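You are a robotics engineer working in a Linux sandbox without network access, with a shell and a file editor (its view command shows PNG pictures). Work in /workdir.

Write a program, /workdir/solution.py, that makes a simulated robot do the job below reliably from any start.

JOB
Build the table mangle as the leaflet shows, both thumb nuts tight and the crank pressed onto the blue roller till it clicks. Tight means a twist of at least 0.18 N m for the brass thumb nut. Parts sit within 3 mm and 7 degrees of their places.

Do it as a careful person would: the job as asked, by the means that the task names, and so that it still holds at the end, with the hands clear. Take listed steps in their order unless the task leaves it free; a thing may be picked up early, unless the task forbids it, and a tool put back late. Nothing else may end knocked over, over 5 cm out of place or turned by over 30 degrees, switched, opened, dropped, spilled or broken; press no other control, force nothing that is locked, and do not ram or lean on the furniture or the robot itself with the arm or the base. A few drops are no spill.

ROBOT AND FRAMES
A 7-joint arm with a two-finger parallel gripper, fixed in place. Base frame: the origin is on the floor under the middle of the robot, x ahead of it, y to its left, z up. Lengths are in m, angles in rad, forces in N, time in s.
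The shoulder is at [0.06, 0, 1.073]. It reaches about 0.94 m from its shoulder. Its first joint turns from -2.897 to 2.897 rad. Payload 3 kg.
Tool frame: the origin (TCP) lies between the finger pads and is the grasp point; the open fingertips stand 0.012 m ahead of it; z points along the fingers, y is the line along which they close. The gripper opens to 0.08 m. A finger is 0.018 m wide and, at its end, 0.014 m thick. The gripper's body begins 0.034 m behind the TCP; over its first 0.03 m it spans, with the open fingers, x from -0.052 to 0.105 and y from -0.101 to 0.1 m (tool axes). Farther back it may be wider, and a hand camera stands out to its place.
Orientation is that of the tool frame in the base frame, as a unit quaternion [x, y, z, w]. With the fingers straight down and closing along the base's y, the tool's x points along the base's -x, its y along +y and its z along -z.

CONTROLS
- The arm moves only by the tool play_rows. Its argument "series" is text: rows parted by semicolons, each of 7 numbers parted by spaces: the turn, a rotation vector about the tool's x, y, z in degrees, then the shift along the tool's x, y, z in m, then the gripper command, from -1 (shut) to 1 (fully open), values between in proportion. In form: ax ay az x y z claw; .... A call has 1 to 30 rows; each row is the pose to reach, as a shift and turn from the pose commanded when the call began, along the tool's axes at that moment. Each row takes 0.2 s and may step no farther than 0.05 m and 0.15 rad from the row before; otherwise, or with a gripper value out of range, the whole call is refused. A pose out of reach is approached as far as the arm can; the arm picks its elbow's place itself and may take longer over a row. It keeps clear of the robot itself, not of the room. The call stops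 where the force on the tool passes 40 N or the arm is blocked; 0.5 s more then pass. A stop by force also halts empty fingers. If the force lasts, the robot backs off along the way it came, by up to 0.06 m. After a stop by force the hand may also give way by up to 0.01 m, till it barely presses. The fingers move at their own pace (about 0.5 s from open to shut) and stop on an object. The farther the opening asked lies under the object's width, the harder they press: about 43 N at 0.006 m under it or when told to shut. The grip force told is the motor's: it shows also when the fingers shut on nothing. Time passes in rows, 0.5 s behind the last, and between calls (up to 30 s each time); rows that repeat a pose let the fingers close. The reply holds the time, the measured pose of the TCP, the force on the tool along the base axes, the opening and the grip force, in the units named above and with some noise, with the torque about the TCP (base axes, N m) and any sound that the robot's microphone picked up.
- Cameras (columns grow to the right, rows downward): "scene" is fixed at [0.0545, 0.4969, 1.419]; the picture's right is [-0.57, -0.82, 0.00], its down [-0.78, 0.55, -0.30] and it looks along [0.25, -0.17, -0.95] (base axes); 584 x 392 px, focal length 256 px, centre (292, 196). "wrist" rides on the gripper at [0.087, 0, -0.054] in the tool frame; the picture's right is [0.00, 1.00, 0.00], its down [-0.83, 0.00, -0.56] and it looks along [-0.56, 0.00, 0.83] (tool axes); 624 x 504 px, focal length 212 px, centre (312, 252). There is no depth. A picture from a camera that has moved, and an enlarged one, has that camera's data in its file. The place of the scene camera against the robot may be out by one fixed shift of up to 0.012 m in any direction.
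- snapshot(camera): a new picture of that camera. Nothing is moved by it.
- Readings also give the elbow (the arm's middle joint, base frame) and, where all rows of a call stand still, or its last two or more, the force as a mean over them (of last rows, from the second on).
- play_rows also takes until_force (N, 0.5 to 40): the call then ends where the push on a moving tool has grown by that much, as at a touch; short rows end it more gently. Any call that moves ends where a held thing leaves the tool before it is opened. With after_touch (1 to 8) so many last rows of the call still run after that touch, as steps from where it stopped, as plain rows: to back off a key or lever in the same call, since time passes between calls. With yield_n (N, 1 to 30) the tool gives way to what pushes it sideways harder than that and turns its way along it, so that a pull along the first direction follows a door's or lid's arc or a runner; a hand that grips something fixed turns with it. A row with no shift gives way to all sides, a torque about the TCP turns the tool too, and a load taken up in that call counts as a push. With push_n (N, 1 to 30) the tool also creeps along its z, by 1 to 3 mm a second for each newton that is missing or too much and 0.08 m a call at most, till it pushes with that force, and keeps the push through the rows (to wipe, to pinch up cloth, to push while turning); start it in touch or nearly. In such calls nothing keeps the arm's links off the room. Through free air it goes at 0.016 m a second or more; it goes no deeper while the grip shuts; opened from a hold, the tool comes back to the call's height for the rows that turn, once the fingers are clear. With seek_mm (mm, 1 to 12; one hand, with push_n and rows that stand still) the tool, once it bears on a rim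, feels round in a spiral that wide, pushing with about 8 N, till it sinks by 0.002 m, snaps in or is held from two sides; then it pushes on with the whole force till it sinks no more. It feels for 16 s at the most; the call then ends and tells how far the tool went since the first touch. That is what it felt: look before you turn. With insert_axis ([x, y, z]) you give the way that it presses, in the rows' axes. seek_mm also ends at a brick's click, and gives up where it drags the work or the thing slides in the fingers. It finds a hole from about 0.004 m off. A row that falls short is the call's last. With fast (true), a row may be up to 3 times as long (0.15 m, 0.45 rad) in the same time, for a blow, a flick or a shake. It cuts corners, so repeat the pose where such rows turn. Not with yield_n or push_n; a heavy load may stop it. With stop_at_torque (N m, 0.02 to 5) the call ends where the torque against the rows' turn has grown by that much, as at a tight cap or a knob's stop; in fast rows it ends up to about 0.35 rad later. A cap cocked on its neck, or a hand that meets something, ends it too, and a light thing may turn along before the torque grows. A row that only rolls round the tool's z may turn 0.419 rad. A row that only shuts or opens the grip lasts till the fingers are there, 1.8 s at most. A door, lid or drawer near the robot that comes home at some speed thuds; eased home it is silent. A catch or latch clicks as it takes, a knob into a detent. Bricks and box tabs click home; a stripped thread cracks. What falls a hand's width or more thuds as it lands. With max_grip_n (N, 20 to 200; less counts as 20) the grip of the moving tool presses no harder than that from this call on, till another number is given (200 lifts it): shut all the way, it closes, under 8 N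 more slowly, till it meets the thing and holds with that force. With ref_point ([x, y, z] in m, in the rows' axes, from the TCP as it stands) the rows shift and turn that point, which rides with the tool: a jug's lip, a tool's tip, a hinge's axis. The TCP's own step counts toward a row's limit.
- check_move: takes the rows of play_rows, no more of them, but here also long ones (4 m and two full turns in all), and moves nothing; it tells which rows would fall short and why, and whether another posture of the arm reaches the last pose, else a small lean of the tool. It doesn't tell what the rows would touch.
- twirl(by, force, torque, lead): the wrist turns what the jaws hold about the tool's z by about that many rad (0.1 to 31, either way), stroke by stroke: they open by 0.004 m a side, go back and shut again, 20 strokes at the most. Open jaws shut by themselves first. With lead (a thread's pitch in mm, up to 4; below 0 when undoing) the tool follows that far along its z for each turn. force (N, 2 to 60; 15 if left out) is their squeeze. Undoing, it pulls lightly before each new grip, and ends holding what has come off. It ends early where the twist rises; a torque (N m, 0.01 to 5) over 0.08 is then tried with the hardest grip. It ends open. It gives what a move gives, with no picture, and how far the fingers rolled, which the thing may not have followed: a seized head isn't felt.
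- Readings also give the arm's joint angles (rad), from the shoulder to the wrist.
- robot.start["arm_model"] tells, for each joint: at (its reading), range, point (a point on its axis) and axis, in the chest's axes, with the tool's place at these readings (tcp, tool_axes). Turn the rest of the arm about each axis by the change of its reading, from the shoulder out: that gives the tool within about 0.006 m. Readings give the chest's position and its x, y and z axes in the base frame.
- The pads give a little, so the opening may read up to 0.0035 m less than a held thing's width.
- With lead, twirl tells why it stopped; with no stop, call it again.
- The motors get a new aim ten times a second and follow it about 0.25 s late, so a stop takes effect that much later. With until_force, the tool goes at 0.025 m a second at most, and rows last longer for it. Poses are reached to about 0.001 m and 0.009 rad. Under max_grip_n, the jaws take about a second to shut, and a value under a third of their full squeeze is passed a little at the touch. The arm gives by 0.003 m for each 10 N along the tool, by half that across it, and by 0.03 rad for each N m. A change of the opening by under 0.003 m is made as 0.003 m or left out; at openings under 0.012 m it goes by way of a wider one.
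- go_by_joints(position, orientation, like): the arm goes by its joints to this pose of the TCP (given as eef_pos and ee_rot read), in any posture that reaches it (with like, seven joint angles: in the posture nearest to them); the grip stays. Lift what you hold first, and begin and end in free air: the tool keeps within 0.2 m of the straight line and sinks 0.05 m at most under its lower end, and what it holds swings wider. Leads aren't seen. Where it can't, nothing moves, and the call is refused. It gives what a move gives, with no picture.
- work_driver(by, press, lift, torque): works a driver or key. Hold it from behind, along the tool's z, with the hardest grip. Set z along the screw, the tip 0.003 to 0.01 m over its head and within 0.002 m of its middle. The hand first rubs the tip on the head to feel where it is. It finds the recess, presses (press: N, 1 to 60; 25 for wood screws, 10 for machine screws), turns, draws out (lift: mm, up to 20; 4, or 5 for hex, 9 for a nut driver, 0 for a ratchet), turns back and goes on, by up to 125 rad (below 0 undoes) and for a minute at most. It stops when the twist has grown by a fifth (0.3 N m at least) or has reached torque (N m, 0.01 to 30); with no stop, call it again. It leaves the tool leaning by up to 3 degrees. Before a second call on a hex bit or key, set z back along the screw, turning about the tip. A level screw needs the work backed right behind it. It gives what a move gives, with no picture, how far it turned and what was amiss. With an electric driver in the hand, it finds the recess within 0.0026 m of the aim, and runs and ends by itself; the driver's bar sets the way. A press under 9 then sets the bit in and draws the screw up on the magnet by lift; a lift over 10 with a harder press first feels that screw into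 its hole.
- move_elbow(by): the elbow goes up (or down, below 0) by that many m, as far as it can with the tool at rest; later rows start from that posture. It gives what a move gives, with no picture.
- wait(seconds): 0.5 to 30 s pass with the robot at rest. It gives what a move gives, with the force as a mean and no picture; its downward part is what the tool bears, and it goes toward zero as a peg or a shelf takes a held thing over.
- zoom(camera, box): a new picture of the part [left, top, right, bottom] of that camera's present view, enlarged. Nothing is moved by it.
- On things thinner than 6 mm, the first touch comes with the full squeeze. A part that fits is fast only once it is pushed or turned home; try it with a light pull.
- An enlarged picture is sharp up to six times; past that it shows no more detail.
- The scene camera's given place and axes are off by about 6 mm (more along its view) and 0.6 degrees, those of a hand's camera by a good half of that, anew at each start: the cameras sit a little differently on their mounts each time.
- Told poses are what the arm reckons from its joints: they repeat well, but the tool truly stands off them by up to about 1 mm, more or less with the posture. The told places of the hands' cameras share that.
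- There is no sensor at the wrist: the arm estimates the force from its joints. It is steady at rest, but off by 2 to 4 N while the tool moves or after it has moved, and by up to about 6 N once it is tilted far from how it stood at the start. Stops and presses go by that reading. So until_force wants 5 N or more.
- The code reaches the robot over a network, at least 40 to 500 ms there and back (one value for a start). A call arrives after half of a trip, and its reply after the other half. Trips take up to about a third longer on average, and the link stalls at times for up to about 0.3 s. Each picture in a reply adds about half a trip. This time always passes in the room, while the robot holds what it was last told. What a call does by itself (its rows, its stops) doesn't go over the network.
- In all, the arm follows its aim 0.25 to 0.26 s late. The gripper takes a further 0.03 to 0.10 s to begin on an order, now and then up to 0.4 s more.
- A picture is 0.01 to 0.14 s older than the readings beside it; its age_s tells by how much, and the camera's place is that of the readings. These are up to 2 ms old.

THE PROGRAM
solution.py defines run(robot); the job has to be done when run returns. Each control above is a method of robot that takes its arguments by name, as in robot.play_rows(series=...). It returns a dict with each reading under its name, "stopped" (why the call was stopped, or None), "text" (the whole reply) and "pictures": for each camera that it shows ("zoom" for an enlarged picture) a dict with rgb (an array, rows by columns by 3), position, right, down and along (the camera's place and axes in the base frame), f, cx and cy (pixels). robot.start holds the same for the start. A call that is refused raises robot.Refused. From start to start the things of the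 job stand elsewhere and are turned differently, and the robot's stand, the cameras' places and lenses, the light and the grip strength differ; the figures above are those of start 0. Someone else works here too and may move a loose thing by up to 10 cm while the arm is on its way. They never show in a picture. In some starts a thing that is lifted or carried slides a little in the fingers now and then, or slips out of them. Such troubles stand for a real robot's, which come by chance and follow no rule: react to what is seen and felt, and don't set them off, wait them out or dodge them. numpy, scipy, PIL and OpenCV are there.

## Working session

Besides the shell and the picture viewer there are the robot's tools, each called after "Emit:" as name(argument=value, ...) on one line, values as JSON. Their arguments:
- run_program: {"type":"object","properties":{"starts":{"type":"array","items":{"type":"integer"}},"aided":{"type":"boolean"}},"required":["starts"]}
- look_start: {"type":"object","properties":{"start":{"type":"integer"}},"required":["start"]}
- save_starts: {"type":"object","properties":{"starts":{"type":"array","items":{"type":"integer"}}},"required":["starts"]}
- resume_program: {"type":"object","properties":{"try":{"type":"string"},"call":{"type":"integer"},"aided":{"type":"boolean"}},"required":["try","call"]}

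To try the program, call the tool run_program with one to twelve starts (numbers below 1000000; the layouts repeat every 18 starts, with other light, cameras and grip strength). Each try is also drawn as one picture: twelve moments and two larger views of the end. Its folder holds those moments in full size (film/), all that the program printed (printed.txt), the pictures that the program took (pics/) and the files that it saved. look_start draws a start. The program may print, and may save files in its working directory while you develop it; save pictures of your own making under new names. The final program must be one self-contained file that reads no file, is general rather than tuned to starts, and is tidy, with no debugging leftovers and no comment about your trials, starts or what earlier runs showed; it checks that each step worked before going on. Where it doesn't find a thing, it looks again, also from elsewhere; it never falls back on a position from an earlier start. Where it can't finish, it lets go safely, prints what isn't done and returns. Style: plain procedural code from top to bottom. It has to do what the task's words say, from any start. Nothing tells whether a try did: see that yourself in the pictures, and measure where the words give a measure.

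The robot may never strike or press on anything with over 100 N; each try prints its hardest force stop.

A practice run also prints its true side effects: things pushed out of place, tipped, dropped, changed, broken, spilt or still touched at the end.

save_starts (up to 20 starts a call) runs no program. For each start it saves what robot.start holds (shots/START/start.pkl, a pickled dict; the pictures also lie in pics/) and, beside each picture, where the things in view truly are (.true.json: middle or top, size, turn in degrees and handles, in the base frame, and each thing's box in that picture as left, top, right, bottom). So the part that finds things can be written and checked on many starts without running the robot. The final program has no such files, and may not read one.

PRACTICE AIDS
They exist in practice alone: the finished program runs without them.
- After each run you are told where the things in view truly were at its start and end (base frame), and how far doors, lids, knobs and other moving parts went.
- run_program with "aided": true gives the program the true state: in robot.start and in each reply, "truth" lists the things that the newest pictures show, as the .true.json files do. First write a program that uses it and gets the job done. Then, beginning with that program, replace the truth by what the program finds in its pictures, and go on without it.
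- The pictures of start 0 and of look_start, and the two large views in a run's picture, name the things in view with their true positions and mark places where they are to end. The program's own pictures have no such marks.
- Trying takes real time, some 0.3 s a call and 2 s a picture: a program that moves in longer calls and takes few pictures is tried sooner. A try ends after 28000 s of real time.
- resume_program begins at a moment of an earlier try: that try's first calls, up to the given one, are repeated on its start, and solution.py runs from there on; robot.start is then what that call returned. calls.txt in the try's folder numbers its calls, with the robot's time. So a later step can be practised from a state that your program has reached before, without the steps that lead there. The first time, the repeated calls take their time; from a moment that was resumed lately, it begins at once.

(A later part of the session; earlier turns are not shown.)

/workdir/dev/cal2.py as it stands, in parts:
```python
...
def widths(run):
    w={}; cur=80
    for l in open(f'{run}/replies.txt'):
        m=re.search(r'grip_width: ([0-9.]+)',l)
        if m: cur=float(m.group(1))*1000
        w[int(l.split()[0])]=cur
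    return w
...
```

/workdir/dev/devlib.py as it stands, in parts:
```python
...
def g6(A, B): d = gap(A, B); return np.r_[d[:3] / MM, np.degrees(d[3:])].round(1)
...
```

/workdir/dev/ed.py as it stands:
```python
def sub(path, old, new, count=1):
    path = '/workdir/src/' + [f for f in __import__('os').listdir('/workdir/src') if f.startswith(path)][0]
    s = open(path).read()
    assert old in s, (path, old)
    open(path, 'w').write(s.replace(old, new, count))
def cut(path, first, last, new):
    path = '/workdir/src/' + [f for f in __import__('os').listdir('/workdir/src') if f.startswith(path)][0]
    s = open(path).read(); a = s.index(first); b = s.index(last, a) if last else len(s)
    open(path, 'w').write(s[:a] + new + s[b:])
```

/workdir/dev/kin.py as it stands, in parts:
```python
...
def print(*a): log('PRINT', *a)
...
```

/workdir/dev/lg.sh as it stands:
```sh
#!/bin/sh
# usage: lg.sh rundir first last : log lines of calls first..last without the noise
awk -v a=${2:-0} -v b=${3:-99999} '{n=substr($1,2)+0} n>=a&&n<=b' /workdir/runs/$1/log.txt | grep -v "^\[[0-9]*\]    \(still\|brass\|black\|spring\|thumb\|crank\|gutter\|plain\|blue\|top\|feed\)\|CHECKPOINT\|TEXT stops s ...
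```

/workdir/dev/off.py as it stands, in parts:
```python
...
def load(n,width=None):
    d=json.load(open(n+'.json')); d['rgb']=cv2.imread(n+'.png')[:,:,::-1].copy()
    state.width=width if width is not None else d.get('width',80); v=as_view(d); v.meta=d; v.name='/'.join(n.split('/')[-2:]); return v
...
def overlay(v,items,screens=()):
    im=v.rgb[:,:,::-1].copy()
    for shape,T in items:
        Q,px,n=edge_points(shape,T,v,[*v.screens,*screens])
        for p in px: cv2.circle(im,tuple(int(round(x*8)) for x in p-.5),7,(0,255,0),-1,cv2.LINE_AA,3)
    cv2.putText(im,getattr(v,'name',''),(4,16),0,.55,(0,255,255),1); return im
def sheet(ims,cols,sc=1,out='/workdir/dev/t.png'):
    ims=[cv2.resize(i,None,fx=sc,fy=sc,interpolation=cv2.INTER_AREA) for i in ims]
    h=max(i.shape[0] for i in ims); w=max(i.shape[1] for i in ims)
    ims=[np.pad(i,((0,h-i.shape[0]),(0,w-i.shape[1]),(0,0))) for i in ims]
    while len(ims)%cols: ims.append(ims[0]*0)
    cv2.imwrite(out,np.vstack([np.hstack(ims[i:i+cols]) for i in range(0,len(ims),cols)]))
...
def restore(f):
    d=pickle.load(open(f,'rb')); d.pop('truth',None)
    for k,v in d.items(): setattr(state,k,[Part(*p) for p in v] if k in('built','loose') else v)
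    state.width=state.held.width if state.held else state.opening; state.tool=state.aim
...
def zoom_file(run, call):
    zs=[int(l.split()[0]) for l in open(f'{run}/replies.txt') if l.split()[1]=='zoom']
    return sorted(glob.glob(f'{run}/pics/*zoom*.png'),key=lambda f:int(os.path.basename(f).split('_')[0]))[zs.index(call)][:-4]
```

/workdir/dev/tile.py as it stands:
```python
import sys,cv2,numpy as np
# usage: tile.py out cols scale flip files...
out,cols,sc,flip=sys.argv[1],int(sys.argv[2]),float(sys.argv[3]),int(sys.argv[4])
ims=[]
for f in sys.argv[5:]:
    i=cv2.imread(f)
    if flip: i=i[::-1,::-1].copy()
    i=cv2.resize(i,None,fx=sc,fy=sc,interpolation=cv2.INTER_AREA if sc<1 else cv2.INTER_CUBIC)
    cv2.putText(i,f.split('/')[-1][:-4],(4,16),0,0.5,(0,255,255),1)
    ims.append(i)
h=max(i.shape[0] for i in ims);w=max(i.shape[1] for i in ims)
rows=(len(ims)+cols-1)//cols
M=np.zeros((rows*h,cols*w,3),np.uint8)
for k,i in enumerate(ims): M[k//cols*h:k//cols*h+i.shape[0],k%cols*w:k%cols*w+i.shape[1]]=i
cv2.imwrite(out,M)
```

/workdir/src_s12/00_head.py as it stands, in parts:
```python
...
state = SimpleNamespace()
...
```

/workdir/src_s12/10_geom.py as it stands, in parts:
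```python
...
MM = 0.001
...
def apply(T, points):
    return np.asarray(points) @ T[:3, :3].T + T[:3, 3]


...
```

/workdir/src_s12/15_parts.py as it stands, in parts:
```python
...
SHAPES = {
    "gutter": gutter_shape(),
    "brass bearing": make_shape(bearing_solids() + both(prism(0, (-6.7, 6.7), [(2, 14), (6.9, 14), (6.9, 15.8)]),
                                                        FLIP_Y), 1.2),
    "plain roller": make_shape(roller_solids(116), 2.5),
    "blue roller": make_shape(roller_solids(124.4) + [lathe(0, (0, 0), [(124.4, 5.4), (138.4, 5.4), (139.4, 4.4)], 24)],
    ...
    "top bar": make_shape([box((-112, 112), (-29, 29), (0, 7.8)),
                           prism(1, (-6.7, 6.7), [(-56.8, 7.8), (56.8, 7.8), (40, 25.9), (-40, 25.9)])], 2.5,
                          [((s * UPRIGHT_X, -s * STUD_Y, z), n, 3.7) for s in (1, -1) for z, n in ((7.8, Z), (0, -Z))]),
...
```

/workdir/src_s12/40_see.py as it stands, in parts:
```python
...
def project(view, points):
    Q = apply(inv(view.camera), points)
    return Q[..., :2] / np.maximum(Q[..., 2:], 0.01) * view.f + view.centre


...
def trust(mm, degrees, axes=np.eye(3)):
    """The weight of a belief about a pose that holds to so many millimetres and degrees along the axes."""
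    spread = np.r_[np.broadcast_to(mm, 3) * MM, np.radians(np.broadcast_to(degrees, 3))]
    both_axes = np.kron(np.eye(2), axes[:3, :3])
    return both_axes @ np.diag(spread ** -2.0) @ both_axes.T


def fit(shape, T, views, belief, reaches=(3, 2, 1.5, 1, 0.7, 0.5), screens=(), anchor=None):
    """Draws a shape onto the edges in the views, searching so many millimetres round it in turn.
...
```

```bash
cd /workdir && grep -h "WENT IN" runs/03*/log.txt runs/04*/log.txt | cut -c1-100 | awk '{print $4,$5}' | sort | uniq -c | sort -rn | head -20; for d in runs/03[5-7]_* runs/041_*; do echo "$d $(grep calibrated $d/log.txt | tail -1 | sed 's/.*chi/chi/') | $(awk '/===== 0/{f=1} /===== 1/{f=0} f' $d/log.txt | grep -E "grip gutter|in hand|feel 2[5-9]|SITS" | sed 's/^\[[0-9]*\] //; s/ F \[[^]]*\]//; s/w 5[0-9.]* \[[^]]*\]//; s/\[0. 1. 0.\]//; s/frame.*//' | cut -c1-62 | head -5 | tr '\n' '|')"; done | cut -c1-330
```

```text
      4 feed shelf
      3 spring 1
      2 brass bearing
      2 black bearing
      1 spring 6
      1 spring 2
      1 gutter 4
      1 gutter 2
      1 crank 5
      1 crank 3
      1 crank 1
runs/035_start72 chi 11 [-3.4  1.5 -4.   0.  -0.2  0.3] | grip gutter [47.  0. 20.]  tilt -16 69.4|in hand 0.71/0.64  [-0.4  0.  -0.3  0.2 -0.   0.3]|in hand 0.60/0.67  [ 0.4  0.2 -0.5 -0.3  0.1  0. ]|
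runs/035_start74 chi 16 [-1.4  0.2 -0.9 -0.3 -0.4  0.7] | grip gutter [47.  0. 20.]  tilt 8 69.4|in hand 0.61/0.82  [ 2.3 -0.3 -1.1  0.2 -0.1  0.2]|in hand 0.79/0.90  [-0.4 -0.1  0.5 -0.5 -0.   0.2]|in hand 0.51/0.80  [ 4.3 -0.7  2.  -0.4  0.6  1. ]|in hand 0.82/0.85  [-4.2 -0.2 -0.8 -0.1 -0.2  0.1]|
runs/035_start77 chi 11 [ 1.7  1.7  5.8 -0.1 -0.2 -0.1] | grip gutter [-47.   0.  20.]  tilt 8 69.4|in hand 0.74/0.82  [ 3.1  0.1 -0.4  0.7  0.3 -0.2]|in hand 0.62/0.71  [-0.8 -0.  -1.7 -0.1 -2.6 -0.3]|feel 25.3 left -0.1 None [ 0.5 -0.1 -0.1  0.1 -0.1 -0.3]|SITS gutter 0.80 [0.  0.2 0.4] 2.1 truth [-0.  -0.5  0.7] T0 |
runs/035_start82 chi 12 [-0.7  1.8 -3.9  0.3  0.1 -0.3] | grip gutter [47.  0. 20.]  tilt 8 69.4|in hand 0.69/0.74  [ 0.5  0.1 -0.6  0.2 -1.3 -0.2]|in hand 0.78/0.82  [ 0.3  0.   0.6 -0.1 -1.1  0. ]|feel 26.0 left -0.1 None [ 0.1  0.2 -0.1  0.   0.2 -0.1]|SITS gutter 0.85 [ 0.2 -0.1  0.2] 2.8 truth [-0.2 -0.5  0.8] T|
runs/035_start83 chi 11 [ 3.  -1.2  6.6 -0.  -0.4 -0.1] | grip gutter [47.  0. 20.]  tilt 8 69.4|in hand 0.76/0.78  [ 0.9  0.3 -0.6  0.7  0.1 -0.3]|in hand 0.51/0.56  [-0.9 -0.3  4.1 -0.2  2.7  0.2]|in hand 0.51/0.53  [ 9.5  0.3  2.3  0.2  2.  -0.6]|feel 25.8 left 0.9 None [ 0.  -0.1  0.9  0.1 -0.4  0.1]|
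runs/035_start84 chi 11 [ 2.   0.1  4.2  0.4 -0.1 -0.2] | grip gutter [-47.   0.  20.]  tilt 8 69.4|in hand 0.74/0.71  [ 1.1  0.1  0.1  0.7  0.3 -0.2]|in hand 0.66/0.76  [-0.2  0.2  0.3  0.1  0.1  0.1]|feel 25.2 left 0.2 None [ 0.1 -0.3  0.2 -0.  -0.  -0.2]|SITS gutter 0.82 [0.1 0.5 0.7] 1.6 truth [0.7 0.2 0.7] T0 |
runs/036_start72 chi 13 [-3.3  1.5 -4.   0.  -0.2  0.3] | grip gutter [-47.   0.  20.]  tilt 8 69.4|in hand 0.89/0.90  [-0.1  0.1 -0.6  0.1 -0.  -0.1]|in hand 0.81/0.85  [-3.  -0.1  0.8 -0.4 -1.6  0. ]|feel 25.8 left 0.4 None [-0.7 -0.3  0.4  0.1  0.  -0.1]|SITS gutter 0.93 [-0.1 -0.5  0.5] 1.2 truth [-1.4 -0.5  1. ] T|
runs/036_start77 chi 6 [ 1.7  1.7  5.8 -0.1 -0.1 -0.1] | grip gutter [-39.  26.  17.]  tilt 0 17|in hand 0.72/0.79 w 2.4 [ 0.4 -0.4  0.6  0.2 -0.  -0. ] [ 2.5 |in hand 0.75/0.75 w 2.4 [0.  0.  0.  0.1 0.1 0.1] [-1.9  0.1  |in hand 0.72/0.76 w 2.4 [-0.   0.   0.   0.1 -0.   0. ] [-1.7 |grip gutter [-39.  26.  17.]  tilt 0 17|
runs/036_start82 chi 9 [-0.7  1.8 -4.   0.3  0.1 -0.2] | grip gutter [47.  0. 20.]  tilt 8 69.4|in hand 0.73/0.81  [-1.9  0.1 -1.2  0.1 -0.5 -0.4]|in hand 0.73/0.88  [-2.4  0.  -0.2 -0.1 -2.5 -0.1]|in hand 0.87/0.88  [ 0.2  0.1 -0.1 -0.1  0.1 -0. ]|in hand 0.88/0.85  [ 0.1  0.   0.1 -0.1  0.2 -0.1]|
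runs/036_start83 chi 11 [ 3.  -1.2  6.6 -0.  -0.4 -0.1] | grip gutter [47.  0. 20.]  tilt 8 69.4|in hand 0.85/0.87  [ 0.3  0.2 -0.1  0.7  0.4 -0.3]|in hand 0.90/0.91  [ 0.  -0.   0.2  0.6  0.2  0.1]|feel 25.6 left -0.0 None [-0.6 -0.4 -0.   0.   0.1 -0.1]|SITS gutter 0.84 [-1.   0.3 -0.2] 1.3 truth [-0.7 -1.2  1. ] T|
runs/037_start102 chi 2 [ 0.4  0.8 -0.1 -0.1 -0.   0. ] | grip gutter [-47.   0.  20.]  tilt 8 69.4|in hand 0.84/0.89  [-0.5 -0.2 -0.7  0.2 -0.1  0.2]|in hand 0.85/0.88  [-3.  -0.  -0.3 -0.1 -3.  -0. ]|feel 25.6 left 0.3 None [-0.2  0.3  0.3  0.2  0.  -0.1]|SITS gutter 0.91 [-0.2  0.1  0.4] 0.9 truth [-0.7  0.2  1. ] T|
runs/037_start105 chi 9 [ 0.1 -3.2  1.2  0.   0.   0.4] | grip gutter [47.  0. 20.]  tilt 8 69.4|in hand 0.89/0.89  [-0.1  0.3 -0.8  0.1  0.  -0.4]|in hand 0.87/0.83  [0.2 0.  0.1 0.2 0.2 0.1]|feel 25.6 left 0.8 None [ 0.3 -0.   0.8  0.1 -0.1 -0.2]|SITS gutter 0.93 [-0.1 -0.3  0.6] 1.1 truth [-1.4 -0.5  1. ] T|
runs/037_start107 chi 6 [ 1.8  3.3 -4.2 -0.   0.   0.1] | grip gutter [47.  0. 20.]  tilt 8 69.4|in hand 0.86/0.94  [-0.   0.1 -0.9 -0.1 -0.  -0. ]|in hand 0.84/0.88  [-3.1 -0.  -0.6  0.2 -2.5  0. ]|feel 25.7 left 0.7 None [-0.2  0.4  0.7  0.1 -0.1 -0. ]|SITS gutter 0.93 [-0.1  0.5  0.3] 1.2 truth [-0.1 -0.5  1. ] T|
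runs/037_start92 chi 9 [ 3.2 -2.8  3.9 -0.1 -0.1  0.5] | grip gutter [47.  0. 20.]  tilt 8 69.4|in hand 0.82/0.87  [ 0.4  0.1 -1.   0.2  0.4 -0.1]|in hand 0.86/0.90  [ 0.1  0.1 -0.3 -0.4 -0.1 -0.1]|feel 25.5 left -0.2 None [-0.1 -0.  -0.2 -0.3  0.1 -0.2]|SITS gutter 0.84 [-0.5 -0.5  0.4] 0.6 truth [-1. -0.  1.] T0 |
runs/037_start96 chi 9 [-0.8  0.8  2.8 -0.1  0.4  0.4] | grip gutter [-47.   0.  20.]  tilt 8 69.4|in hand 0.74/0.80  [ 0.4  0.2 -0.4 -0.1  0.5 -0.1]|in hand 0.81/0.89  [ 0.4  0.1 -0.3 -0.3  0.1  0.1]|feel 25.5 left 0.4 None [-0.   0.1  0.4 -0.1  0.  -0. ]|SITS gutter 0.90 [0.  0.1 0.8] 0.4 truth [-0.7  0.2  1. ] T0 |
runs/037_start98 chi 9 [-1.7  2.2  1.6  0.1  0.  -0. ] | grip gutter [-47.   0.  20.]  tilt 8 69.4|in hand 0.87/0.87  [-0.2  0.3 -0.3 -0.3  0.2  0.1]|in hand 0.83/0.86  [ 0.3 -0.2  2.2 -0.3  2.4 -0. ]|in hand 0.88/0.89  [-0.3 -0.1 -0.3 -0.3 -0.5  0. ]|feel 25.8 left 0.9 None [-0.1  0.5  0.9  0.  -0.2  0. ]|
runs/041_start108 chi 10 [-4.1 -0.6  0.6  0.   0.   0. ] | grip gutter [-47.   0.  20.]  tilt 8 69.4|in hand 0.56/0.72  [-1.7  0.4 -4.   0.1 -2.8 -0.3]|in hand 0.78/0.89  [ 1.2  0.2  1.9 -0.   1.3 -0.4]|feel 26.1 left 0.6 None [ 0.1  0.1  0.6 -0.2 -0.3  0. ]|SITS gutter 0.90 [1.  0.3 0.2] 0.8 truth [0.  0.9 1. ] T0 |
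runs/041_start109 chi 18 [ 0.4 -0.3 -4.3  0.2  0.  -0.1] | grip gutter [-47.   0.  20.]  tilt 8 69.4|in hand 0.89/0.87  [ 0.9  0.  -0.3  0.3  0.9 -0. ]|in hand 0.85/0.89  [-2.4 -0.1  0.3 -0.  -1.3  0.3]|feel 25.9 left 0.4 None [-0.3 -0.1  0.4  0.1 -0.2  0.1]|SITS gutter 0.83 [-0.   0.5 -0.1] 1.1 truth [-1.4  0.9  1. ] T|
runs/041_start111 chi 10 [ 0.5 -2.2  0.  -0.2 -0.   0. ] | grip gutter [-47.   0.  20.]  tilt 8 69.4|in hand 0.85/0.89  [ 0.3  0.  -0.5  0.   0.   0. ]|in hand 0.86/0.91  [ 0.5 -0.   2.8 -0.   2.9  0.2]|in hand 0.89/0.88  [-0.2  0.   0.   0.  -0.2  0. ]|feel 25.8 left 0.2 None [ 0.9  0.3  0.2 -0.2  0.2  0.2]|
runs/041_start112 chi 22 [ 3.9  0.6 -7.8  0.2 -0.1  0.1] | grip gutter [-47.   0.  20.]  tilt 8 69.4|in hand 0.88/0.86  [ 0.4  0.1 -0.3 -0.2 -0.2  0.1]|in hand 0.85/0.87  [ 0.1 -0.1  0.5  0.2  0.4  0.3]|feel 25.4 left 0.0 None [-0.4  0.1  0.   0.2 -0.1 -0.1]|SITS gutter 0.93 [1.8 0.3 0.5] 1.4 truth [0.7 0.2 1. ] T0 |
runs/041_start113 chi 8 [-4.   1.3  6.1 -0.3  0.2 -0.1] | grip gutter [-47.   0.  20.]  tilt 8 69.4|in hand 0.67/0.83  [ 0.9 -0.2 -1.5  0.1  0.1 -0.1]|in hand 0.79/0.89  [-0.9 -0.   0.8  0.1 -1.1  0.3]|feel 26.1 left 1.0 None [0.4 0.5 1.  0.  0.3 0. ]|SITS gutter 0.82 [0.2 0.7 0.4] 0.6 truth [-0.8  0.2  1. ] T0 |
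runs/041_start115 chi 42 [-0.1  2.  -8.6  0.4  0.1  0.6] | grip gutter [47.  0. 20.]  tilt 8 69.4|in hand 0.67/0.86  [ 0.9 -0.1 -2.5  0.2  0.1  0. ]|in hand 0.79/0.89  [-3.   0.  -1.4 -0.2 -3.8  0.1]|feel 26.3 left 3.7 stopped in row 3: the force on the tool  [ |in hand 0.84/0.90  [-2.3 -0.   0.  -0.  -1.8  0.1]|
runs/041_start117 chi 12 [-1.8  3.1 -3.7  0.  -0.2  0.2] | grip gutter [47.  0. 20.]  tilt 8 69.4|in hand 0.82/0.82  [ 0.6 -0.  -0.5  0.   0.4  0.1]|in hand 0.84/0.86  [-2.7 -0.   0.3 -0.2 -1.6  0.1]|feel 25.5 left 0.1 None [-0.  -0.1  0.1 -0.2 -0.1  0.3]|SITS gutter 0.90 [ 0.2 -0.2  0.2] 1.2 truth [-0.6  0.2  1. ] T|
runs/041_start118 chi 8 [-1.3  4.1  4.2  0.3 -0.1  0.3] | grip gutter [47.  0. 20.]  tilt 8 69.4|in hand 0.85/0.86  [ 0.6  0.2 -0.6  0.1  0.1 -0.2]|in hand 0.77/0.84  [-1.  -0.1  0.5  0.2 -1.9  0.1]|feel 25.6 left 0.2 None [-0.3  0.5  0.2  0.   0.1  0.2]|SITS gutter 0.82 [0.4 0.8 0.7] 0.7 truth [1.2 0.9 1. ] T0 |
runs/041_start120 chi 7 [ 0.1 -0.8  3.6 -0.  -0.3 -0.6] | grip gutter [-47.   0.  20.]  tilt 8 69.4|in hand 0.53/0.64  [-1.9  0.2 -4.3  0.4 -3.2 -0.2]|in hand 0.53/0.76  [11.   0.4 -1.7  0.1  0.3 -0.7]|grip gutter [47.  0. 20.]  tilt 8 69.4|in hand 0.74/0.83  [-1.2 -0.1 -1.1  0.3  0.   0.3]|
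runs/041_start121 chi 6 [-1.6  0.   0.1  0.  -0.   0.3] | grip gutter [-47.   0.  20.]  tilt 8 69.4|in hand 0.83/0.86  [ 0.6  0.3 -0.8 -0.2 -0.3 -0. ]|in hand 0.81/0.86  [-2.3 -0.3 -0.9  0.2 -2.7 -0.1]|feel 25.7 left -0.3 None [-0.3 -0.1 -0.3  0.   0.2 -0.1]|SITS gutter 0.90 [-0.8 -0.1 -0. ] 0.5 truth [-1.4 -0.5  1. ] T|
runs/041_start122 chi 14 [-3.  -0.7  0.1  0.1  0.1  0.1] | grip gutter [-47.   0.  20.]  tilt 8 69.4|in hand 0.80/0.88  [ 0.3  0.2 -1.1 -0.1  0.1 -0.1]|in hand 0.87/0.91  [-2.6 -0.2 -0.9 -0.1 -3.   0. ]|feel 25.7 left -0.6 None [-0.2  0.  -0.6  0.  -0.   0. ]|SITS gutter 0.95 [-0.  -0.8  0. ] 1.0 truth [ 0.1 -0.5  1. ] T|
runs/041_start124 chi 8 [ 0.5 -0.9  2.   0.1  0.2  0. ] | grip gutter [-47.   0.  20.]  tilt 8 63.4|in hand 0.82/0.85  [ 0.1 -0.  -0.9 -0.2 -0.1  0.2]|in hand 0.84/0.84  [ 0.2 -0.1 -0.  -0.4  0.3  0.2]|feel 25.2 left -0.0 None [ 0.2 -0.  -0.  -0.1  0.1  0.2]|SITS gutter 0.89 [ 0.6 -0.3  0.8] 1.2 truth [-0.  -0.5  1. ] T|
```

```bash
cd /workdir && awk '/===== 9/{f=1} /===== 10/{f=0} f' runs/041_start111/log.txt | grep -v "CHECKPOINT\|stops so far" | cut -c1-170 | head -90
```

```text
[354] ===== 9 top bar
[358]    top bar False e0.92 c1.00 lean 0 True
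[358] match top bar 0.92 [-265.   12.   13.] lean 0 truth top bar T0 [ 0.8 -0.7  0.4]
[362]    feed shelf False e0.86 c1.00 lean 0 True
[362] match feed shelf 0.86 [-316. -252.   27.] lean 0 truth feed shelf T0 [ 0.6  0.4 -0.7]
[362] grip top bar [ 0.  0. 22.] [0. 1. 0.] tilt 0 27.8
[364] hover fit 0.89 [ 0.2 -0.1  0.1  0.4 -0.4  0.1]
[366] feel 30.0 left -0.4 F [ 1.9  1.1 -0.3] None [ 0.1  0.9 -0.4  0.1  0.  -0.2]
[367] gripped w 13.9 of 13.8 F [ 1.6  0.9 -0.2] [ 0.5  0.4 -0.6  0.1  0.1 -0.2]
[368] swung 0.84/0.84 [-0.2  0.2 -0.1 -0.1 -0.1 -0. ]
[368] in hand 0.84/0.89 w 13.9 [-0.2  0.2 -0.1 -0.1 -0.1 -0. ] [-0.3  0.1 -0.2 -0.8 -0.2 -0. ]
[369] seat room 11.9
[372] swung 0.24/0.30 [ 0.6  0.  -0.   0.   1.4 -0. ]
[372] in hand 0.24/0.83 w 13.8 [ 0.   0.  -0.   0.  -0.1 -0. ] [ 2.6 -0.   6.6  0.3 -0.   0.2]
[372] seat room 11.9
[374] swung 0.86/0.57 [-0.7  0.   0.   0.  -1.5  0.1]
[374] in hand 0.86/0.84 w 13.8 [0. 0. 0. 0. 0. 0.] [ 0.3  0.  -0.   0.  -0.   0. ]
[375] frame here 0.86 [ 0.1 -0.1  0.5  0.   0.  -0.1]
[383] feel 70.0 left -0.5 F [ 1.3  1.2 -3.6] None [ 0.2  0.5  0.2  0.1 -0.2  0.1]
[384] frame here 0.00 [ 0.1 -0.1  0.5  0.   0.  -0.1]
[387]    TEXT stopped in row 3: the force on the tool changed by as much as was asked; the commanded pose now lies on the row's line, as far along as the tool got
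[387] feel 38.0 left 26.0 F [ 0.5  0.2 -3.1] stopped in row 3: the force on the tool  [ 0.1  0.7 26.   0.4 -0.3  0.1]
[389]    TEXT stopped in row 3: the force on the tool changed by as much as was asked; the commanded pose now lies on the row's line, as far along as the tool got
[389] feel 26.0 left 26.0 F [ 0.1 -0.5 -1.2] stopped in row 3: the force on the tool  [ 0.   0.9 26.  -0.2 -0.1  0.1]
[393]    TEXT stopped in row 3: the force on the tool changed by as much as was asked; the commanded pose now lies on the row's line, as far along as the tool got
[393] feel 31.0 left 26.1 F [ 0.9  0.6 -3.3] stopped in row 3: the force on the tool  [-0.3  0.5 26.1 -0.1  0.   0.1]
[395]    TEXT stopped in row 3: the force on the tool changed by as much as was asked; the commanded pose now lies on the row's line, as far along as the tool got
[395] feel 26.1 left 26.0 F [ 1.7  0.1 -0.3] stopped in row 3: the force on the tool  [-0.1  0.8 26.   0.2 -0.1 -0. ]
[399]    TEXT stopped in row 3: the force on the tool changed by as much as was asked; the commanded pose now lies on the row's line, as far along as the tool got
[399] feel 31.0 left 26.1 F [ 1.7 -0.4 -3.1] stopped in row 3: the force on the tool  [ 0.   0.3 26.1  0.2 -0.1  0.1]
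[401]    TEXT stopped in row 3: the force on the tool changed by as much as was asked; the commanded pose now lies on the row's line, as far along as the tool got
[401] feel 26.1 left 26.0 F [ 1.6 -1.8 -1.1] stopped in row 3: the force on the tool  [ 0.3  0.8 26.   0.2 -0.1 -0. ]
[405]    TEXT stopped in row 3: the force on the tool changed by as much as was asked; the commanded pose now lies on the row's line, as far along as the tool got
[405] feel 31.0 left 25.9 F [ 1.9 -0.7 -2.2] stopped in row 3: the force on the tool  [-0.1  0.7 25.9  0.2 -0.1 -0. ]
[407]    TEXT stopped in row 3: the force on the tool changed by as much as was asked; the commanded pose now lies on the row's line, as far along as the tool got
[407] feel 25.9 left 25.9 F [ 2.1  0.2 -1.2] stopped in row 3: the force on the tool  [-0.1  0.2 25.9  0.3 -0.2 -0. ]
[411]    TEXT stopped in row 3: the force on the tool changed by as much as was asked; the commanded pose now lies on the row's line, as far along as the tool got
[411] feel 30.9 left 26.0 F [ 1.7  0.7 -3.4] stopped in row 3: the force on the tool  [-0.1  0.7 26.   0.  -0.1 -0. ]
[413]    TEXT stopped in row 3: the force on the tool changed by as much as was asked; the commanded pose now lies on the row's line, as far along as the tool got
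[413] feel 26.0 left 25.9 F [ 1.5  0.5 -0.2] stopped in row 3: the force on the tool  [-0.   0.7 25.9  0.3 -0.1 -0. ]
[417]    TEXT stopped in row 3: the force on the tool changed by as much as was asked; the commanded pose now lies on the row's line, as far along as the tool got
[417] feel 30.9 left 26.0 F [ 1.9 -0.1 -2. ] stopped in row 3: the force on the tool  [-0.2  0.8 26.  -0.2  0.2 -0. ]
[419]    TEXT stopped in row 3: the force on the tool changed by as much as was asked; the commanded pose now lies on the row's line, as far along as the tool got
[419] feel 26.0 left 25.8 F [ 1.9 -0.6 -0.5] stopped in row 3: the force on the tool  [ 0.2  0.6 25.8  0.1  0.1 -0. ]
[423]    TEXT stopped in row 3: the force on the tool changed by as much as was asked; the commanded pose now lies on the row's line, as far along as the tool got
[423] feel 30.8 left 26.1 F [ 3.1 -0.4 -3.2] stopped in row 3: the force on the tool  [ 0.1  0.6 26.1  0.1  0.1 -0. ]
[425]    TEXT stopped in row 3: the force on the tool changed by as much as was asked; the commanded pose now lies on the row's line, as far along as the tool got
[425] feel 26.1 left 26.0 F [ 2.6 -1.2 -0.5] stopped in row 3: the force on the tool  [ 0.3  0.7 26.   0.2  0.1 -0. ]
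[426] TROUBLE the top bar did not go in
[427] seat room 11.9
[429] swung 0.74/0.54 [-0.7 -0.   0.   0.  -1.3  0.1]
[429] in hand 0.74/0.84 w 13.8 [-0.  -0.  -0.   0.  -0.1 -0.1] [ 1.  -0.2 -0.5  0.1 -0.5 -0. ]
[430] frame here 0.87 [-0.   0.1  0.5 -0.  -0.  -0. ]
[438] feel 70.0 left -0.1 F [ 0.7  0.1 -4.5] None [ 0.2  0.1  0.2 -0.  -0.1 -0.1]
[439] frame here 0.00 [-0.   0.1  0.5 -0.  -0.  -0. ]
[442]    TEXT stopped in row 3: the force on the tool changed by as much as was asked; the commanded pose now lies on the row's line, as far along as the tool got
[442] feel 38.4 left 25.8 F [ 1.1  1.2 -1.3] stopped in row 3: the force on the tool  [ 0.3  0.4 25.8  0.4 -0.1 -0.1]
[444]    TEXT stopped in row 3: the force on the tool changed by as much as was asked; the commanded pose now lies on the row's line, as far along as the tool got
[444] feel 25.8 left 25.7 F [ 0.5  0.6 -0.4] stopped in row 3: the force on the tool  [ 0.3  0.1 25.7  0.3 -0.  -0.1]
[448]    TEXT stopped in row 3: the force on the tool changed by as much as was asked; the commanded pose now lies on the row's line, as far along as the tool got
[448] feel 30.7 left 25.6 F [ 0.  -1.7 -1.5] stopped in row 3: the force on the tool  [-0.1  0.1 25.6  0.2 -0.1 -0.1]
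[450]    TEXT stopped in row 3: the force on the tool changed by as much as was asked; the commanded pose now lies on the row's line, as far along as the tool got
[450] feel 25.6 left 25.6 F [-0.3 -1.3 -1.4] stopped in row 3: the force on the tool  [-0.1  0.1 25.6  0.3 -0.  -0.2]
[454]    TEXT stopped in row 3: the force on the tool changed by as much as was asked; the commanded pose now lies on the row's line, as far along as the tool got
[454] feel 30.6 left 25.8 F [ 0.2 -0.5 -3. ] stopped in row 3: the force on the tool  [ 0.4  0.  25.8  0.1 -0.  -0.1]
[456]    TEXT stopped in row 3: the force on the tool changed by as much as was asked; the commanded pose now lies on the row's line, as far along as the tool got
[456] feel 25.8 left 25.8 F [ 0.1 -0.1 -1.1] stopped in row 3: the force on the tool  [ 0.5  0.2 25.8  0.1 -0.  -0.1]
[460]    TEXT stopped in row 3: the force on the tool changed by as much as was asked; the commanded pose now lies on the row's line, as far along as the tool got
[460] feel 30.8 left 25.5 F [ 1.1  0.5 -3.5] stopped in row 3: the force on the tool  [-0.3  0.2 25.5  0.2  0.  -0.1]
[462]    TEXT stopped in row 3: the force on the tool changed by as much as was asked; the commanded pose now lies on the row's line, as far along as the tool got
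[462] feel 25.5 left 25.4 F [ 1.9  0.7 -1.9] stopped in row 3: the force on the tool  [-0.1  0.2 25.4  0.3  0.1 -0.1]
[466]    TEXT stopped in row 3: the force on the tool changed by as much as was asked; the commanded pose now lies on the row's line, as far along as the tool got
[466] feel 30.4 left 25.4 F [-0.1 -1.7 -1.1] stopped in row 3: the force on the tool  [-0.1  0.1 25.4  0.2  0.  -0.1]
[468]    TEXT stopped in row 3: the force on the tool changed by as much as was asked; the commanded pose now lies on the row's line, as far along as the tool got
[468] feel 25.4 left 25.3 F [ 1.8 -1.  -1.3] stopped in row 3: the force on the tool  [-0.1  0.1 25.3  0.2 -0.1 -0.1]
[472]    TEXT stopped in row 3: the force on the tool changed by as much as was asked; the commanded pose now lies on the row's line, as far along as the tool got
[472] feel 30.3 left 25.5 F [ 1.  -0.4 -3.9] stopped in row 3: the force on the tool  [ 0.1  0.4 25.5  0.2  0.  -0.1]
[473]    TEXT stopped in row 2: the force on the tool changed by as much as was asked; the commanded pose now lies on the row's line, as far along as the tool got
[473] feel 25.5 left 25.5 F [ 0.7 -1.1 -4. ] stopped in row 2: the force on the tool  [ 0.1 -0.1 25.5  0.2  0.  -0.1]
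[477]    TEXT stopped in row 3: the force on the tool changed by as much as was asked; the commanded pose now lies on the row's line, as far along as the tool got
[477] feel 30.5 left 25.4 F [ 0.6 -0.2 -4.9] stopped in row 3: the force on the tool  [ 0.1 -0.3 25.4  0.2  0.  -0.1]
[479]    TEXT stopped in row 3: the force on the tool changed by as much as was asked; the commanded pose now lies on the row's line, as far along as the tool got
[479] feel 25.4 left 25.1 F [ 0.9 -0.5 -2.7] stopped in row 3: the force on the tool  [ 0.2  0.6 25.1  0.3  0.1 -0.1]
[480] TROUBLE the top bar did not go in
[481] put down top bar [  12.27 -209.56   28.77] tilt 0 lean 0
[483] feel 20.0 left 0.4 F [ 1.   0.3 -4.1] None [ 1.1 -0.2  0.4 -0.  -0.2 -0. ]
[487] whole frame 0.78 [-0.   0.1  0.3  0.  -0.  -0. ]
[491]    top bar False e0.81 c1.00 lean 0 True
[491] match top bar 0.81 [  14. -210.   14.] lean 0 truth top bar T0 [0.4 0.3 0.7]
[491] grip top bar [ 0.  0. 22.] [0. 1. 0.] tilt 0 27.8
```

```bash
cd /workdir && sed -i 's/TEXT stopped in row \[0-9\]\*: the force on the tool changed"/TEXT stopped in row [0-9]*: the force on the tool changed"/' dev/lg.sh && sh dev/lg.sh 041_start111 491 640 150 | grep -v "^\[[0-9]*\] feel 2[56]\.[0-9] left 2[56]"; python dev/tile.py dev/t.png 3 0.8 0 runs/041_start111/s368.jpg runs/041_start111/s374.jpg runs/041_start111/s375.jpg runs/041_start111/s384.jpg runs/041_start111/s429.jpg runs/041_start111/s430.jpg
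```

```text
[491] match top bar 0.81 [  14. -210.   14.] lean 0 truth top bar T0 [0.4 0.3 0.7]
[491] grip top bar [ 0.  0. 22.] [0. 1. 0.] tilt 0 27.8
[493] hover fit 0.87 [-0.1  0.2 -0.1 -0.2  0.1  0. ]
[495] feel 30.0 left -0.2 F [ 1.7  0.2 -1. ] None [-0.2 -1.1 -0.2 -0.  -0.2  0.2]
[496] gripped w 13.9 of 13.8 F [ 0.1  0.9 -0.1] [ 0.2 -0.3  0.  -0.  -0.1  0.1]
[497] swung 0.87/0.87 [-0.3  0.1  0.   0.  -0.   0.2]
[497] in hand 0.87/0.87 w 13.9 [-0.3  0.1  0.   0.  -0.   0.2] [ 3.2  0.1 -0.4 -0.2 -0.4  0.2]
[498] seat room 11.9
[500] swung 0.89/0.55 [ 0.6 -0.   0.  -0.   1.4 -0.1]
[500] in hand 0.89/0.91 w 13.8 [-0.  0.  0. -0.  0.  0.] [-0.7  0.   0.2 -0.1  0.1 -0. ]
[501] frame here 0.83 [-0.   0.2  0.7 -0.   0.  -0. ]
[509] feel 70.0 left 1.2 F [ 1.3 -0.9 -4.7] None [-0.2 -1.2  0.1 -0.1 -0.1 -0.2]
[510] frame here 0.00 [-0.   0.2  0.7 -0.   0.  -0. ]
[514] feel 37.7 left 6.3 F [ 1.8  0.1 -3.5] STOP [ 0.   0.4  6.3 -0.  -0.1 -0.2]
[515] feel 6.3 left 6.4 F [ 2.   0.7 -3.9] STOP [ 0.2 -0.5  6.4 -0.  -0.1 -0.2]
[518] feel 11.4 left 6.4 F [ 1.3  1.8 -3.8] STOP [-0.2 -0.3  6.4  0.  -0.2 -0.1]
[519] feel 6.4 left 6.4 F [ 1.2  1.4 -3.3] STOP [-0.2 -0.3  6.4 -0.1 -0.1 -0.1]
[522] feel 11.4 left 6.6 F [ 2.6  0.7 -3.1] STOP [-0.   0.2  6.6  0.  -0.2 -0.1]
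[523] feel 6.6 left 6.6 F [ 2.3  0.6 -2.3] STOP [ 0.1  0.2  6.6  0.  -0.2 -0.1]
[526] feel 11.6 left 6.2 F [ 2.8  0.7 -3.9] STOP [ 0.4 -0.9  6.2  0.  -0.2 -0.1]
[527] feel 6.2 left 6.2 F [ 2.4  0.4 -3.7] STOP [ 0.3 -0.9  6.2 -0.  -0.1 -0.2]
[530] feel 11.2 left 6.4 F [ 1.6  0.1 -3.3] STOP [-0.4  0.2  6.4  0.  -0.2 -0.1]
[531] feel 6.4 left 6.4 F [ 2.   0.2 -3.3] STOP [-0.5  0.   6.4  0.  -0.2 -0.1]
[534] feel 11.4 left 6.2 F [ 2.   0.3 -2.5] STOP [ 0.3 -0.2  6.2 -0.  -0.1 -0.1]
[535] feel 6.2 left 6.1 F [ 2.2 -1.2  7.6] None [ 0.2  0.3  6.1  0.1 -0.2 -0.1]
[538] feel 11.1 left 6.3 F [3.1 1.9 5.5] None [-0.2  0.8  6.3  0.1 -0.2 -0.1]
[538] feel 0.0 left 6.3 F [3.1 1.9 5.5] None [-0.2  0.8  6.3  0.1 -0.2 -0.1]
[539] TROUBLE the top bar did not go in
[540] seat room 11.9
[542] swung 0.31/0.35 [ 1.2 -0.  -0.   0.   2.9 -0. ]
[542] in hand 0.31/0.88 w 13.8 [ 0.  0. -0. -0.  0.  0.] [-0.5 -0.   4.7 -0.2  0.2 -0.1]
[542] seat room 11.9
[544] swung 0.87/0.51 [ 0.7 -0.   0.  -0.   1.4 -0. ]
[544] in hand 0.87/0.89 w 13.8 [-0. -0.  0. -0.  0. -0.] [-0.2 -0.1  0.1 -0.5  0.  -0. ]
[545] frame here 0.84 [ 0.2  0.1  0.7 -0.   0.  -0. ]
[553] feel 70.0 left 0.5 F [ 1.5 -0.2 -4.4] None [ 0.2 -0.5  0.2  0.2  0.1 -0.1]
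[554] frame here 0.00 [ 0.2  0.1  0.7 -0.   0.  -0. ]
[558] feel 38.1 left 1.6 F [ 2.8  2.2 -0.8] None [ 0.1  0.2  1.6  0.2  0.1 -0.1]
[564] SITS top bar 0.83 [0.2 0.2 1.6] 0.8 truth [-0.6  0.2  0. ] T0 frame [-0.2  0.8 -0.5]
[564] ===== 10 thumb nut
[568] match thumb nut 0.98 [-351. -140.    8.] lean 0 truth thumb nut T0 [-0.   0.3  0.6]
[572] match feed shelf 0.87 [-316. -252.   27.] lean 0 truth feed shelf T0 [ 0.8  1.  -0.7]
[572] grip thumb nut [ 0.  0. 10.] [0.71 0.71 0.  ] tilt 35 39
[575] hover fit 0.95 [ 0.1 -0.5  0.1  0.1  0.1  0.3]
[577] feel 30.0 left -0.4 F [ 1.4  1.8 -0.4] None [-0.  -0.6 -0.4  0.1 -0.  -0.1]
[578] gripped w 25.3 of 25.0 F [ 1.6  1.6 -0.4] [-0.3 -0.4 -0.3  0.  -0.1 -0.1]
[579] swung 0.95/0.95 [-0.4 -0.  -0.2 -0.   0.   0.1]
[579] in hand 0.95/0.95 w 25.3 [-0.4 -0.  -0.2 -0.   0.   0.1] [-0.5 -0.  -0.2  0.1  0.   0.1]
[580] put down thumb nut [-320.5   -60.48   14.78] tilt 34 lean 1
[580] DETOUR [ 1.4   1.07  0.26  1.16 -0.65  1.45 -0.55] [-350.62 -140.38   53.48] [-320.5   -60.48   34.78] 20.00092940759611
[583] feel 20.0 left 0.3 F [ 2.2 -0.1 -0.8] None [ 0.7 -0.6  0.3  0.1 -0.   0.1]
[589] match thumb nut 0.97 [-320.  -61.    8.] lean 0 truth thumb nut T0 [ 0.2 -0.1  0.6]
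[593] match feed shelf 0.82 [-316. -252.   28.] lean 0 truth feed shelf T0 [ 0.5  0.6 -0.3]
[593] grip thumb nut [ 0.  0. 10.] [-0.26  0.97  0.  ] tilt 0 39
[595] hover fit 0.96 [-0.1 -0.3  0.1  0.2 -0.1  0.1]
[597] feel 30.0 left -0.1 F [ 1.4  1.4 -1.6] None [ 0.3 -0.7 -0.1 -0.3 -0.1 -0.1]
[598] gripped w 24.3 of 25.0 F [ 1.5  1.7 -1.4] [-0.4 -0.8 -0.1 -0.3  0.2 -0.1]
[599] swung 0.89/0.89 [-0.   0.   0.2 -0.1  0.1 -0.2]
[599] in hand 0.89/0.90 w 24.3 [-0.   0.   0.2 -0.1  0.1 -0.2] [-0.1  0.   0.3 -0.3  0.  -0.1]
[600] seat room 12.0
[603] swung 0.89/0.89 [-0.4  0.  -0.  -0.  -1.3 -0. ]
[603] in hand 0.89/0.89 w 24.3 [-0.   0.   0.  -0.   0.1 -0. ] [-0.3  0.1  0.2 -0.2  0.1 -0.1]
[604] frame here 0.78 [-0.2 -0.3  0.2 -0.   0.  -0.1]
[607] feel 20.8 left 0.7 F [ 1.9  2.3 -0.7] None [-0.2 -0.1  0.7  0.   0.1 -0.2]
[608] twirl None 16.93 [-99.62  19.77 158.61]
[609] twirl None 15.708 [-100.25   19.99  156.01]
[610] twirl the twist at the wrist rose to the torque asked for 5.69 [-100.25   19.56  155.21]
[629] TWIST idle 0.04 [ 0.3   0.07  0.25  0.26  0.07  0.12 -0.17 -0.29  0.22  0.44  0.66] w 23.7 
[635] SITS thumb nut 0.97 [-0.  -0.1  0.9] 0.5 truth [ 0.5 -0.6 -0. ] T0 frame [-0.2 -0.1 -0.1]
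[635] ===== 11 thumb nut
[639] match thumb nut 0.98 [-393.  -91.    8.] lean 0 truth thumb nut T0 [0.1 0.5 0.6]
```

View /workdir/dev/t.png

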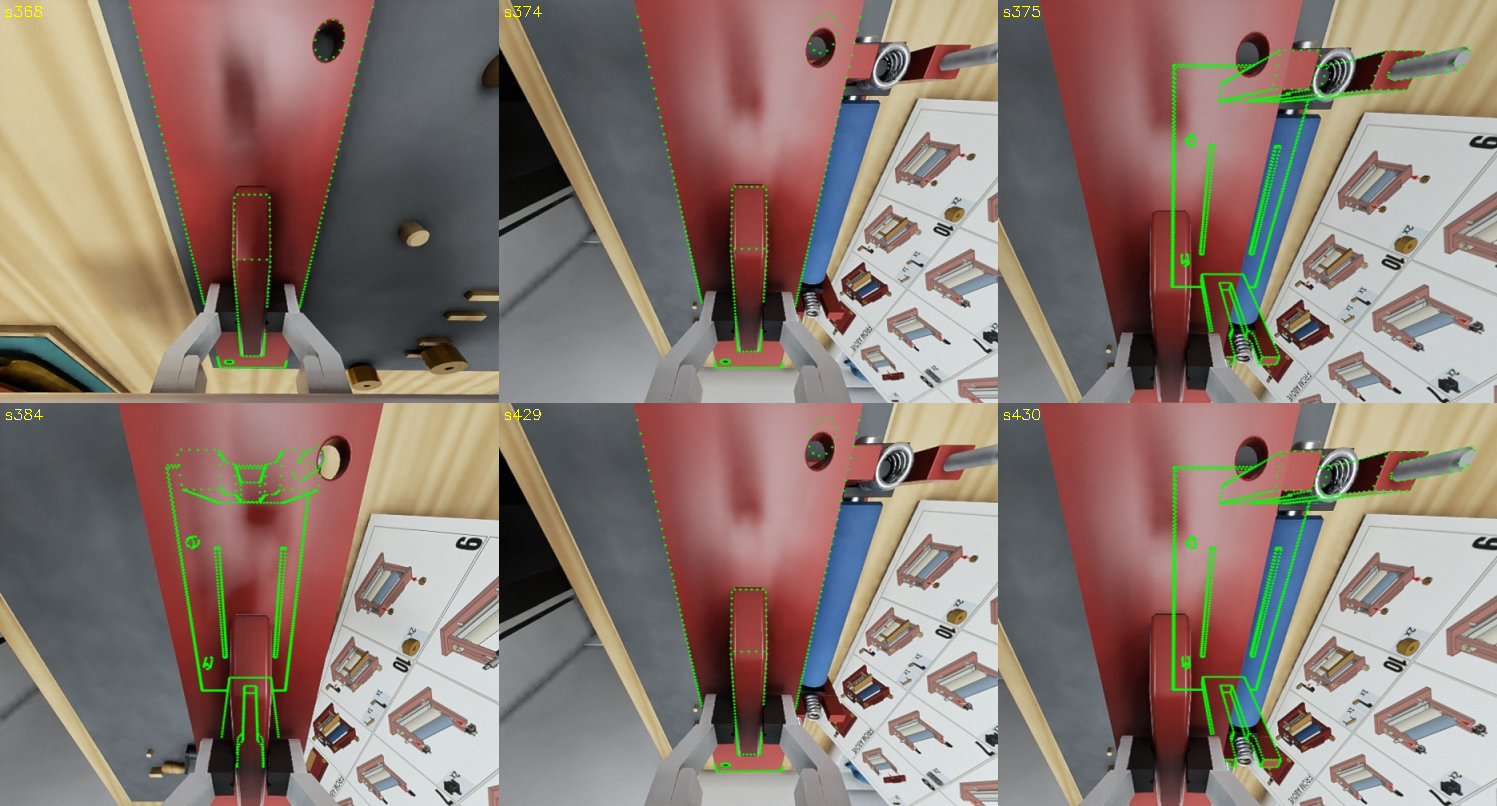

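```bash
cd /workdir && cat > dev/bar1.py <<'EOF'
exec(open('/workdir/dev/cal2.py').read().split("if __name__")[0])
run='runs/041_start111'; restore(run+'/cp354.pkl'); w=widths(run)
bar=[p for p in state.loose if p.name=='top bar'][0]
vs=[load(zoom_file(run,c),w[c]) for c in (356,358,364,368)]
T,sh,_=fit(SHAPES['top bar'],bar.T,vs[:2],trust(3,2)); print(sh)
ims=[]
for v in vs:
    Tv,s,_=fit(SHAPES['top bar'],T,[v],trust(1,0.3),(1.5,1,.7,.5)); print(s,g6(Tv,T))
    im=overlay(v,[(SHAPES['top bar'],Tv)])
    for sx in (-1,1):
        c=project(v,apply(Tv,np.array([sx*50,0,14])*MM)).astype(int)
        if 40<c[0]<584 and 40<c[1]<464:
            x0,y0=np.clip(c-60,0,[504,384]); ims.append(cv2.resize(np.hstack([im[y0:y0+120,x0:x0+120],v.rgb[y0:y0+120,x0:x0+120,::-1]]),None,fx=3,fy=3,interpolation=cv2.INTER_CUBIC))
sheet(ims,2)
EOF
python dev/bar1.py
```

```text
0.9133792862517566
0.8554625046253205 [ 0.01  0.08  0.34 -0.27  0.18 -0.01]
0.9468753420644336 [-0.1  -0.13  0.17  0.06 -0.09 -0.  ]
0.8763172718459623 [ 0.2  -0.08  0.05  0.29 -0.32  0.06]
0.8720615667010111 [ 0.33  0.12  0.32  0.13  0.03 -0.  ]
```

View /workdir/dev/t.png

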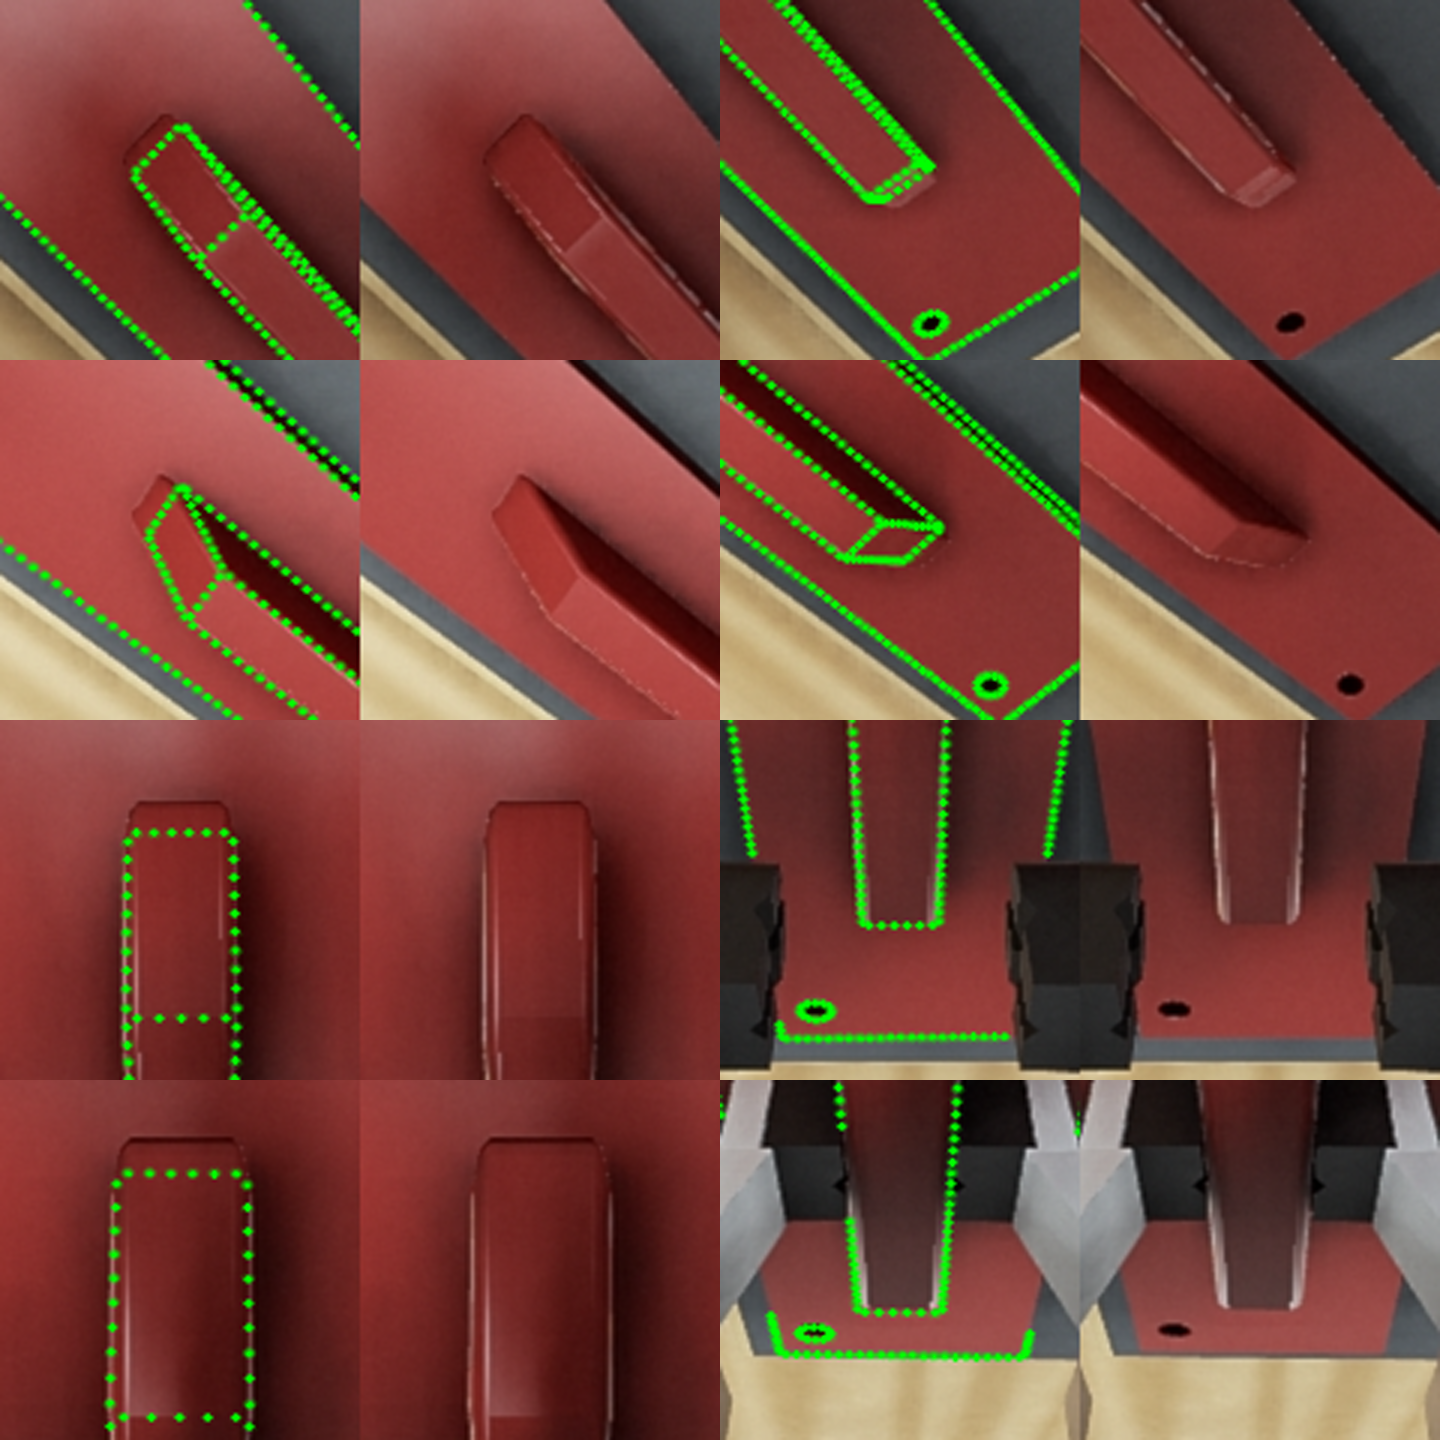

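```bash
cd /workdir && cp -r src src_s13 && python - <<'EOF'
exec(open('dev/ed.py').read())
sub('15','[(-56.8, 7.8), (56.8, 7.8), (40, 25.9), (-40, 25.9)]','[(-60, 7.8), (60, 7.8), (40, 25.9), (-40, 25.9)]')
EOF
python dev/bar1.py; python dev/tile.py dev/t.png 2 1.2 0 runs/041_start115/s068.jpg runs/041_start115/s072.jpg runs/041_start115/s075.jpg runs/041_start115/s085.jpg
```

```text
0.9219899016017673
0.873744482495064 [-0.    0.08  0.33 -0.25  0.17  0.  ]
0.9601952749140122 [-0.08 -0.13  0.19  0.06 -0.08  0.  ]
0.8889561624023388 [ 0.2  -0.07  0.08  0.27 -0.3   0.07]
0.8913819984747813 [ 0.27  0.15  0.34  0.22 -0.06 -0.01]
```

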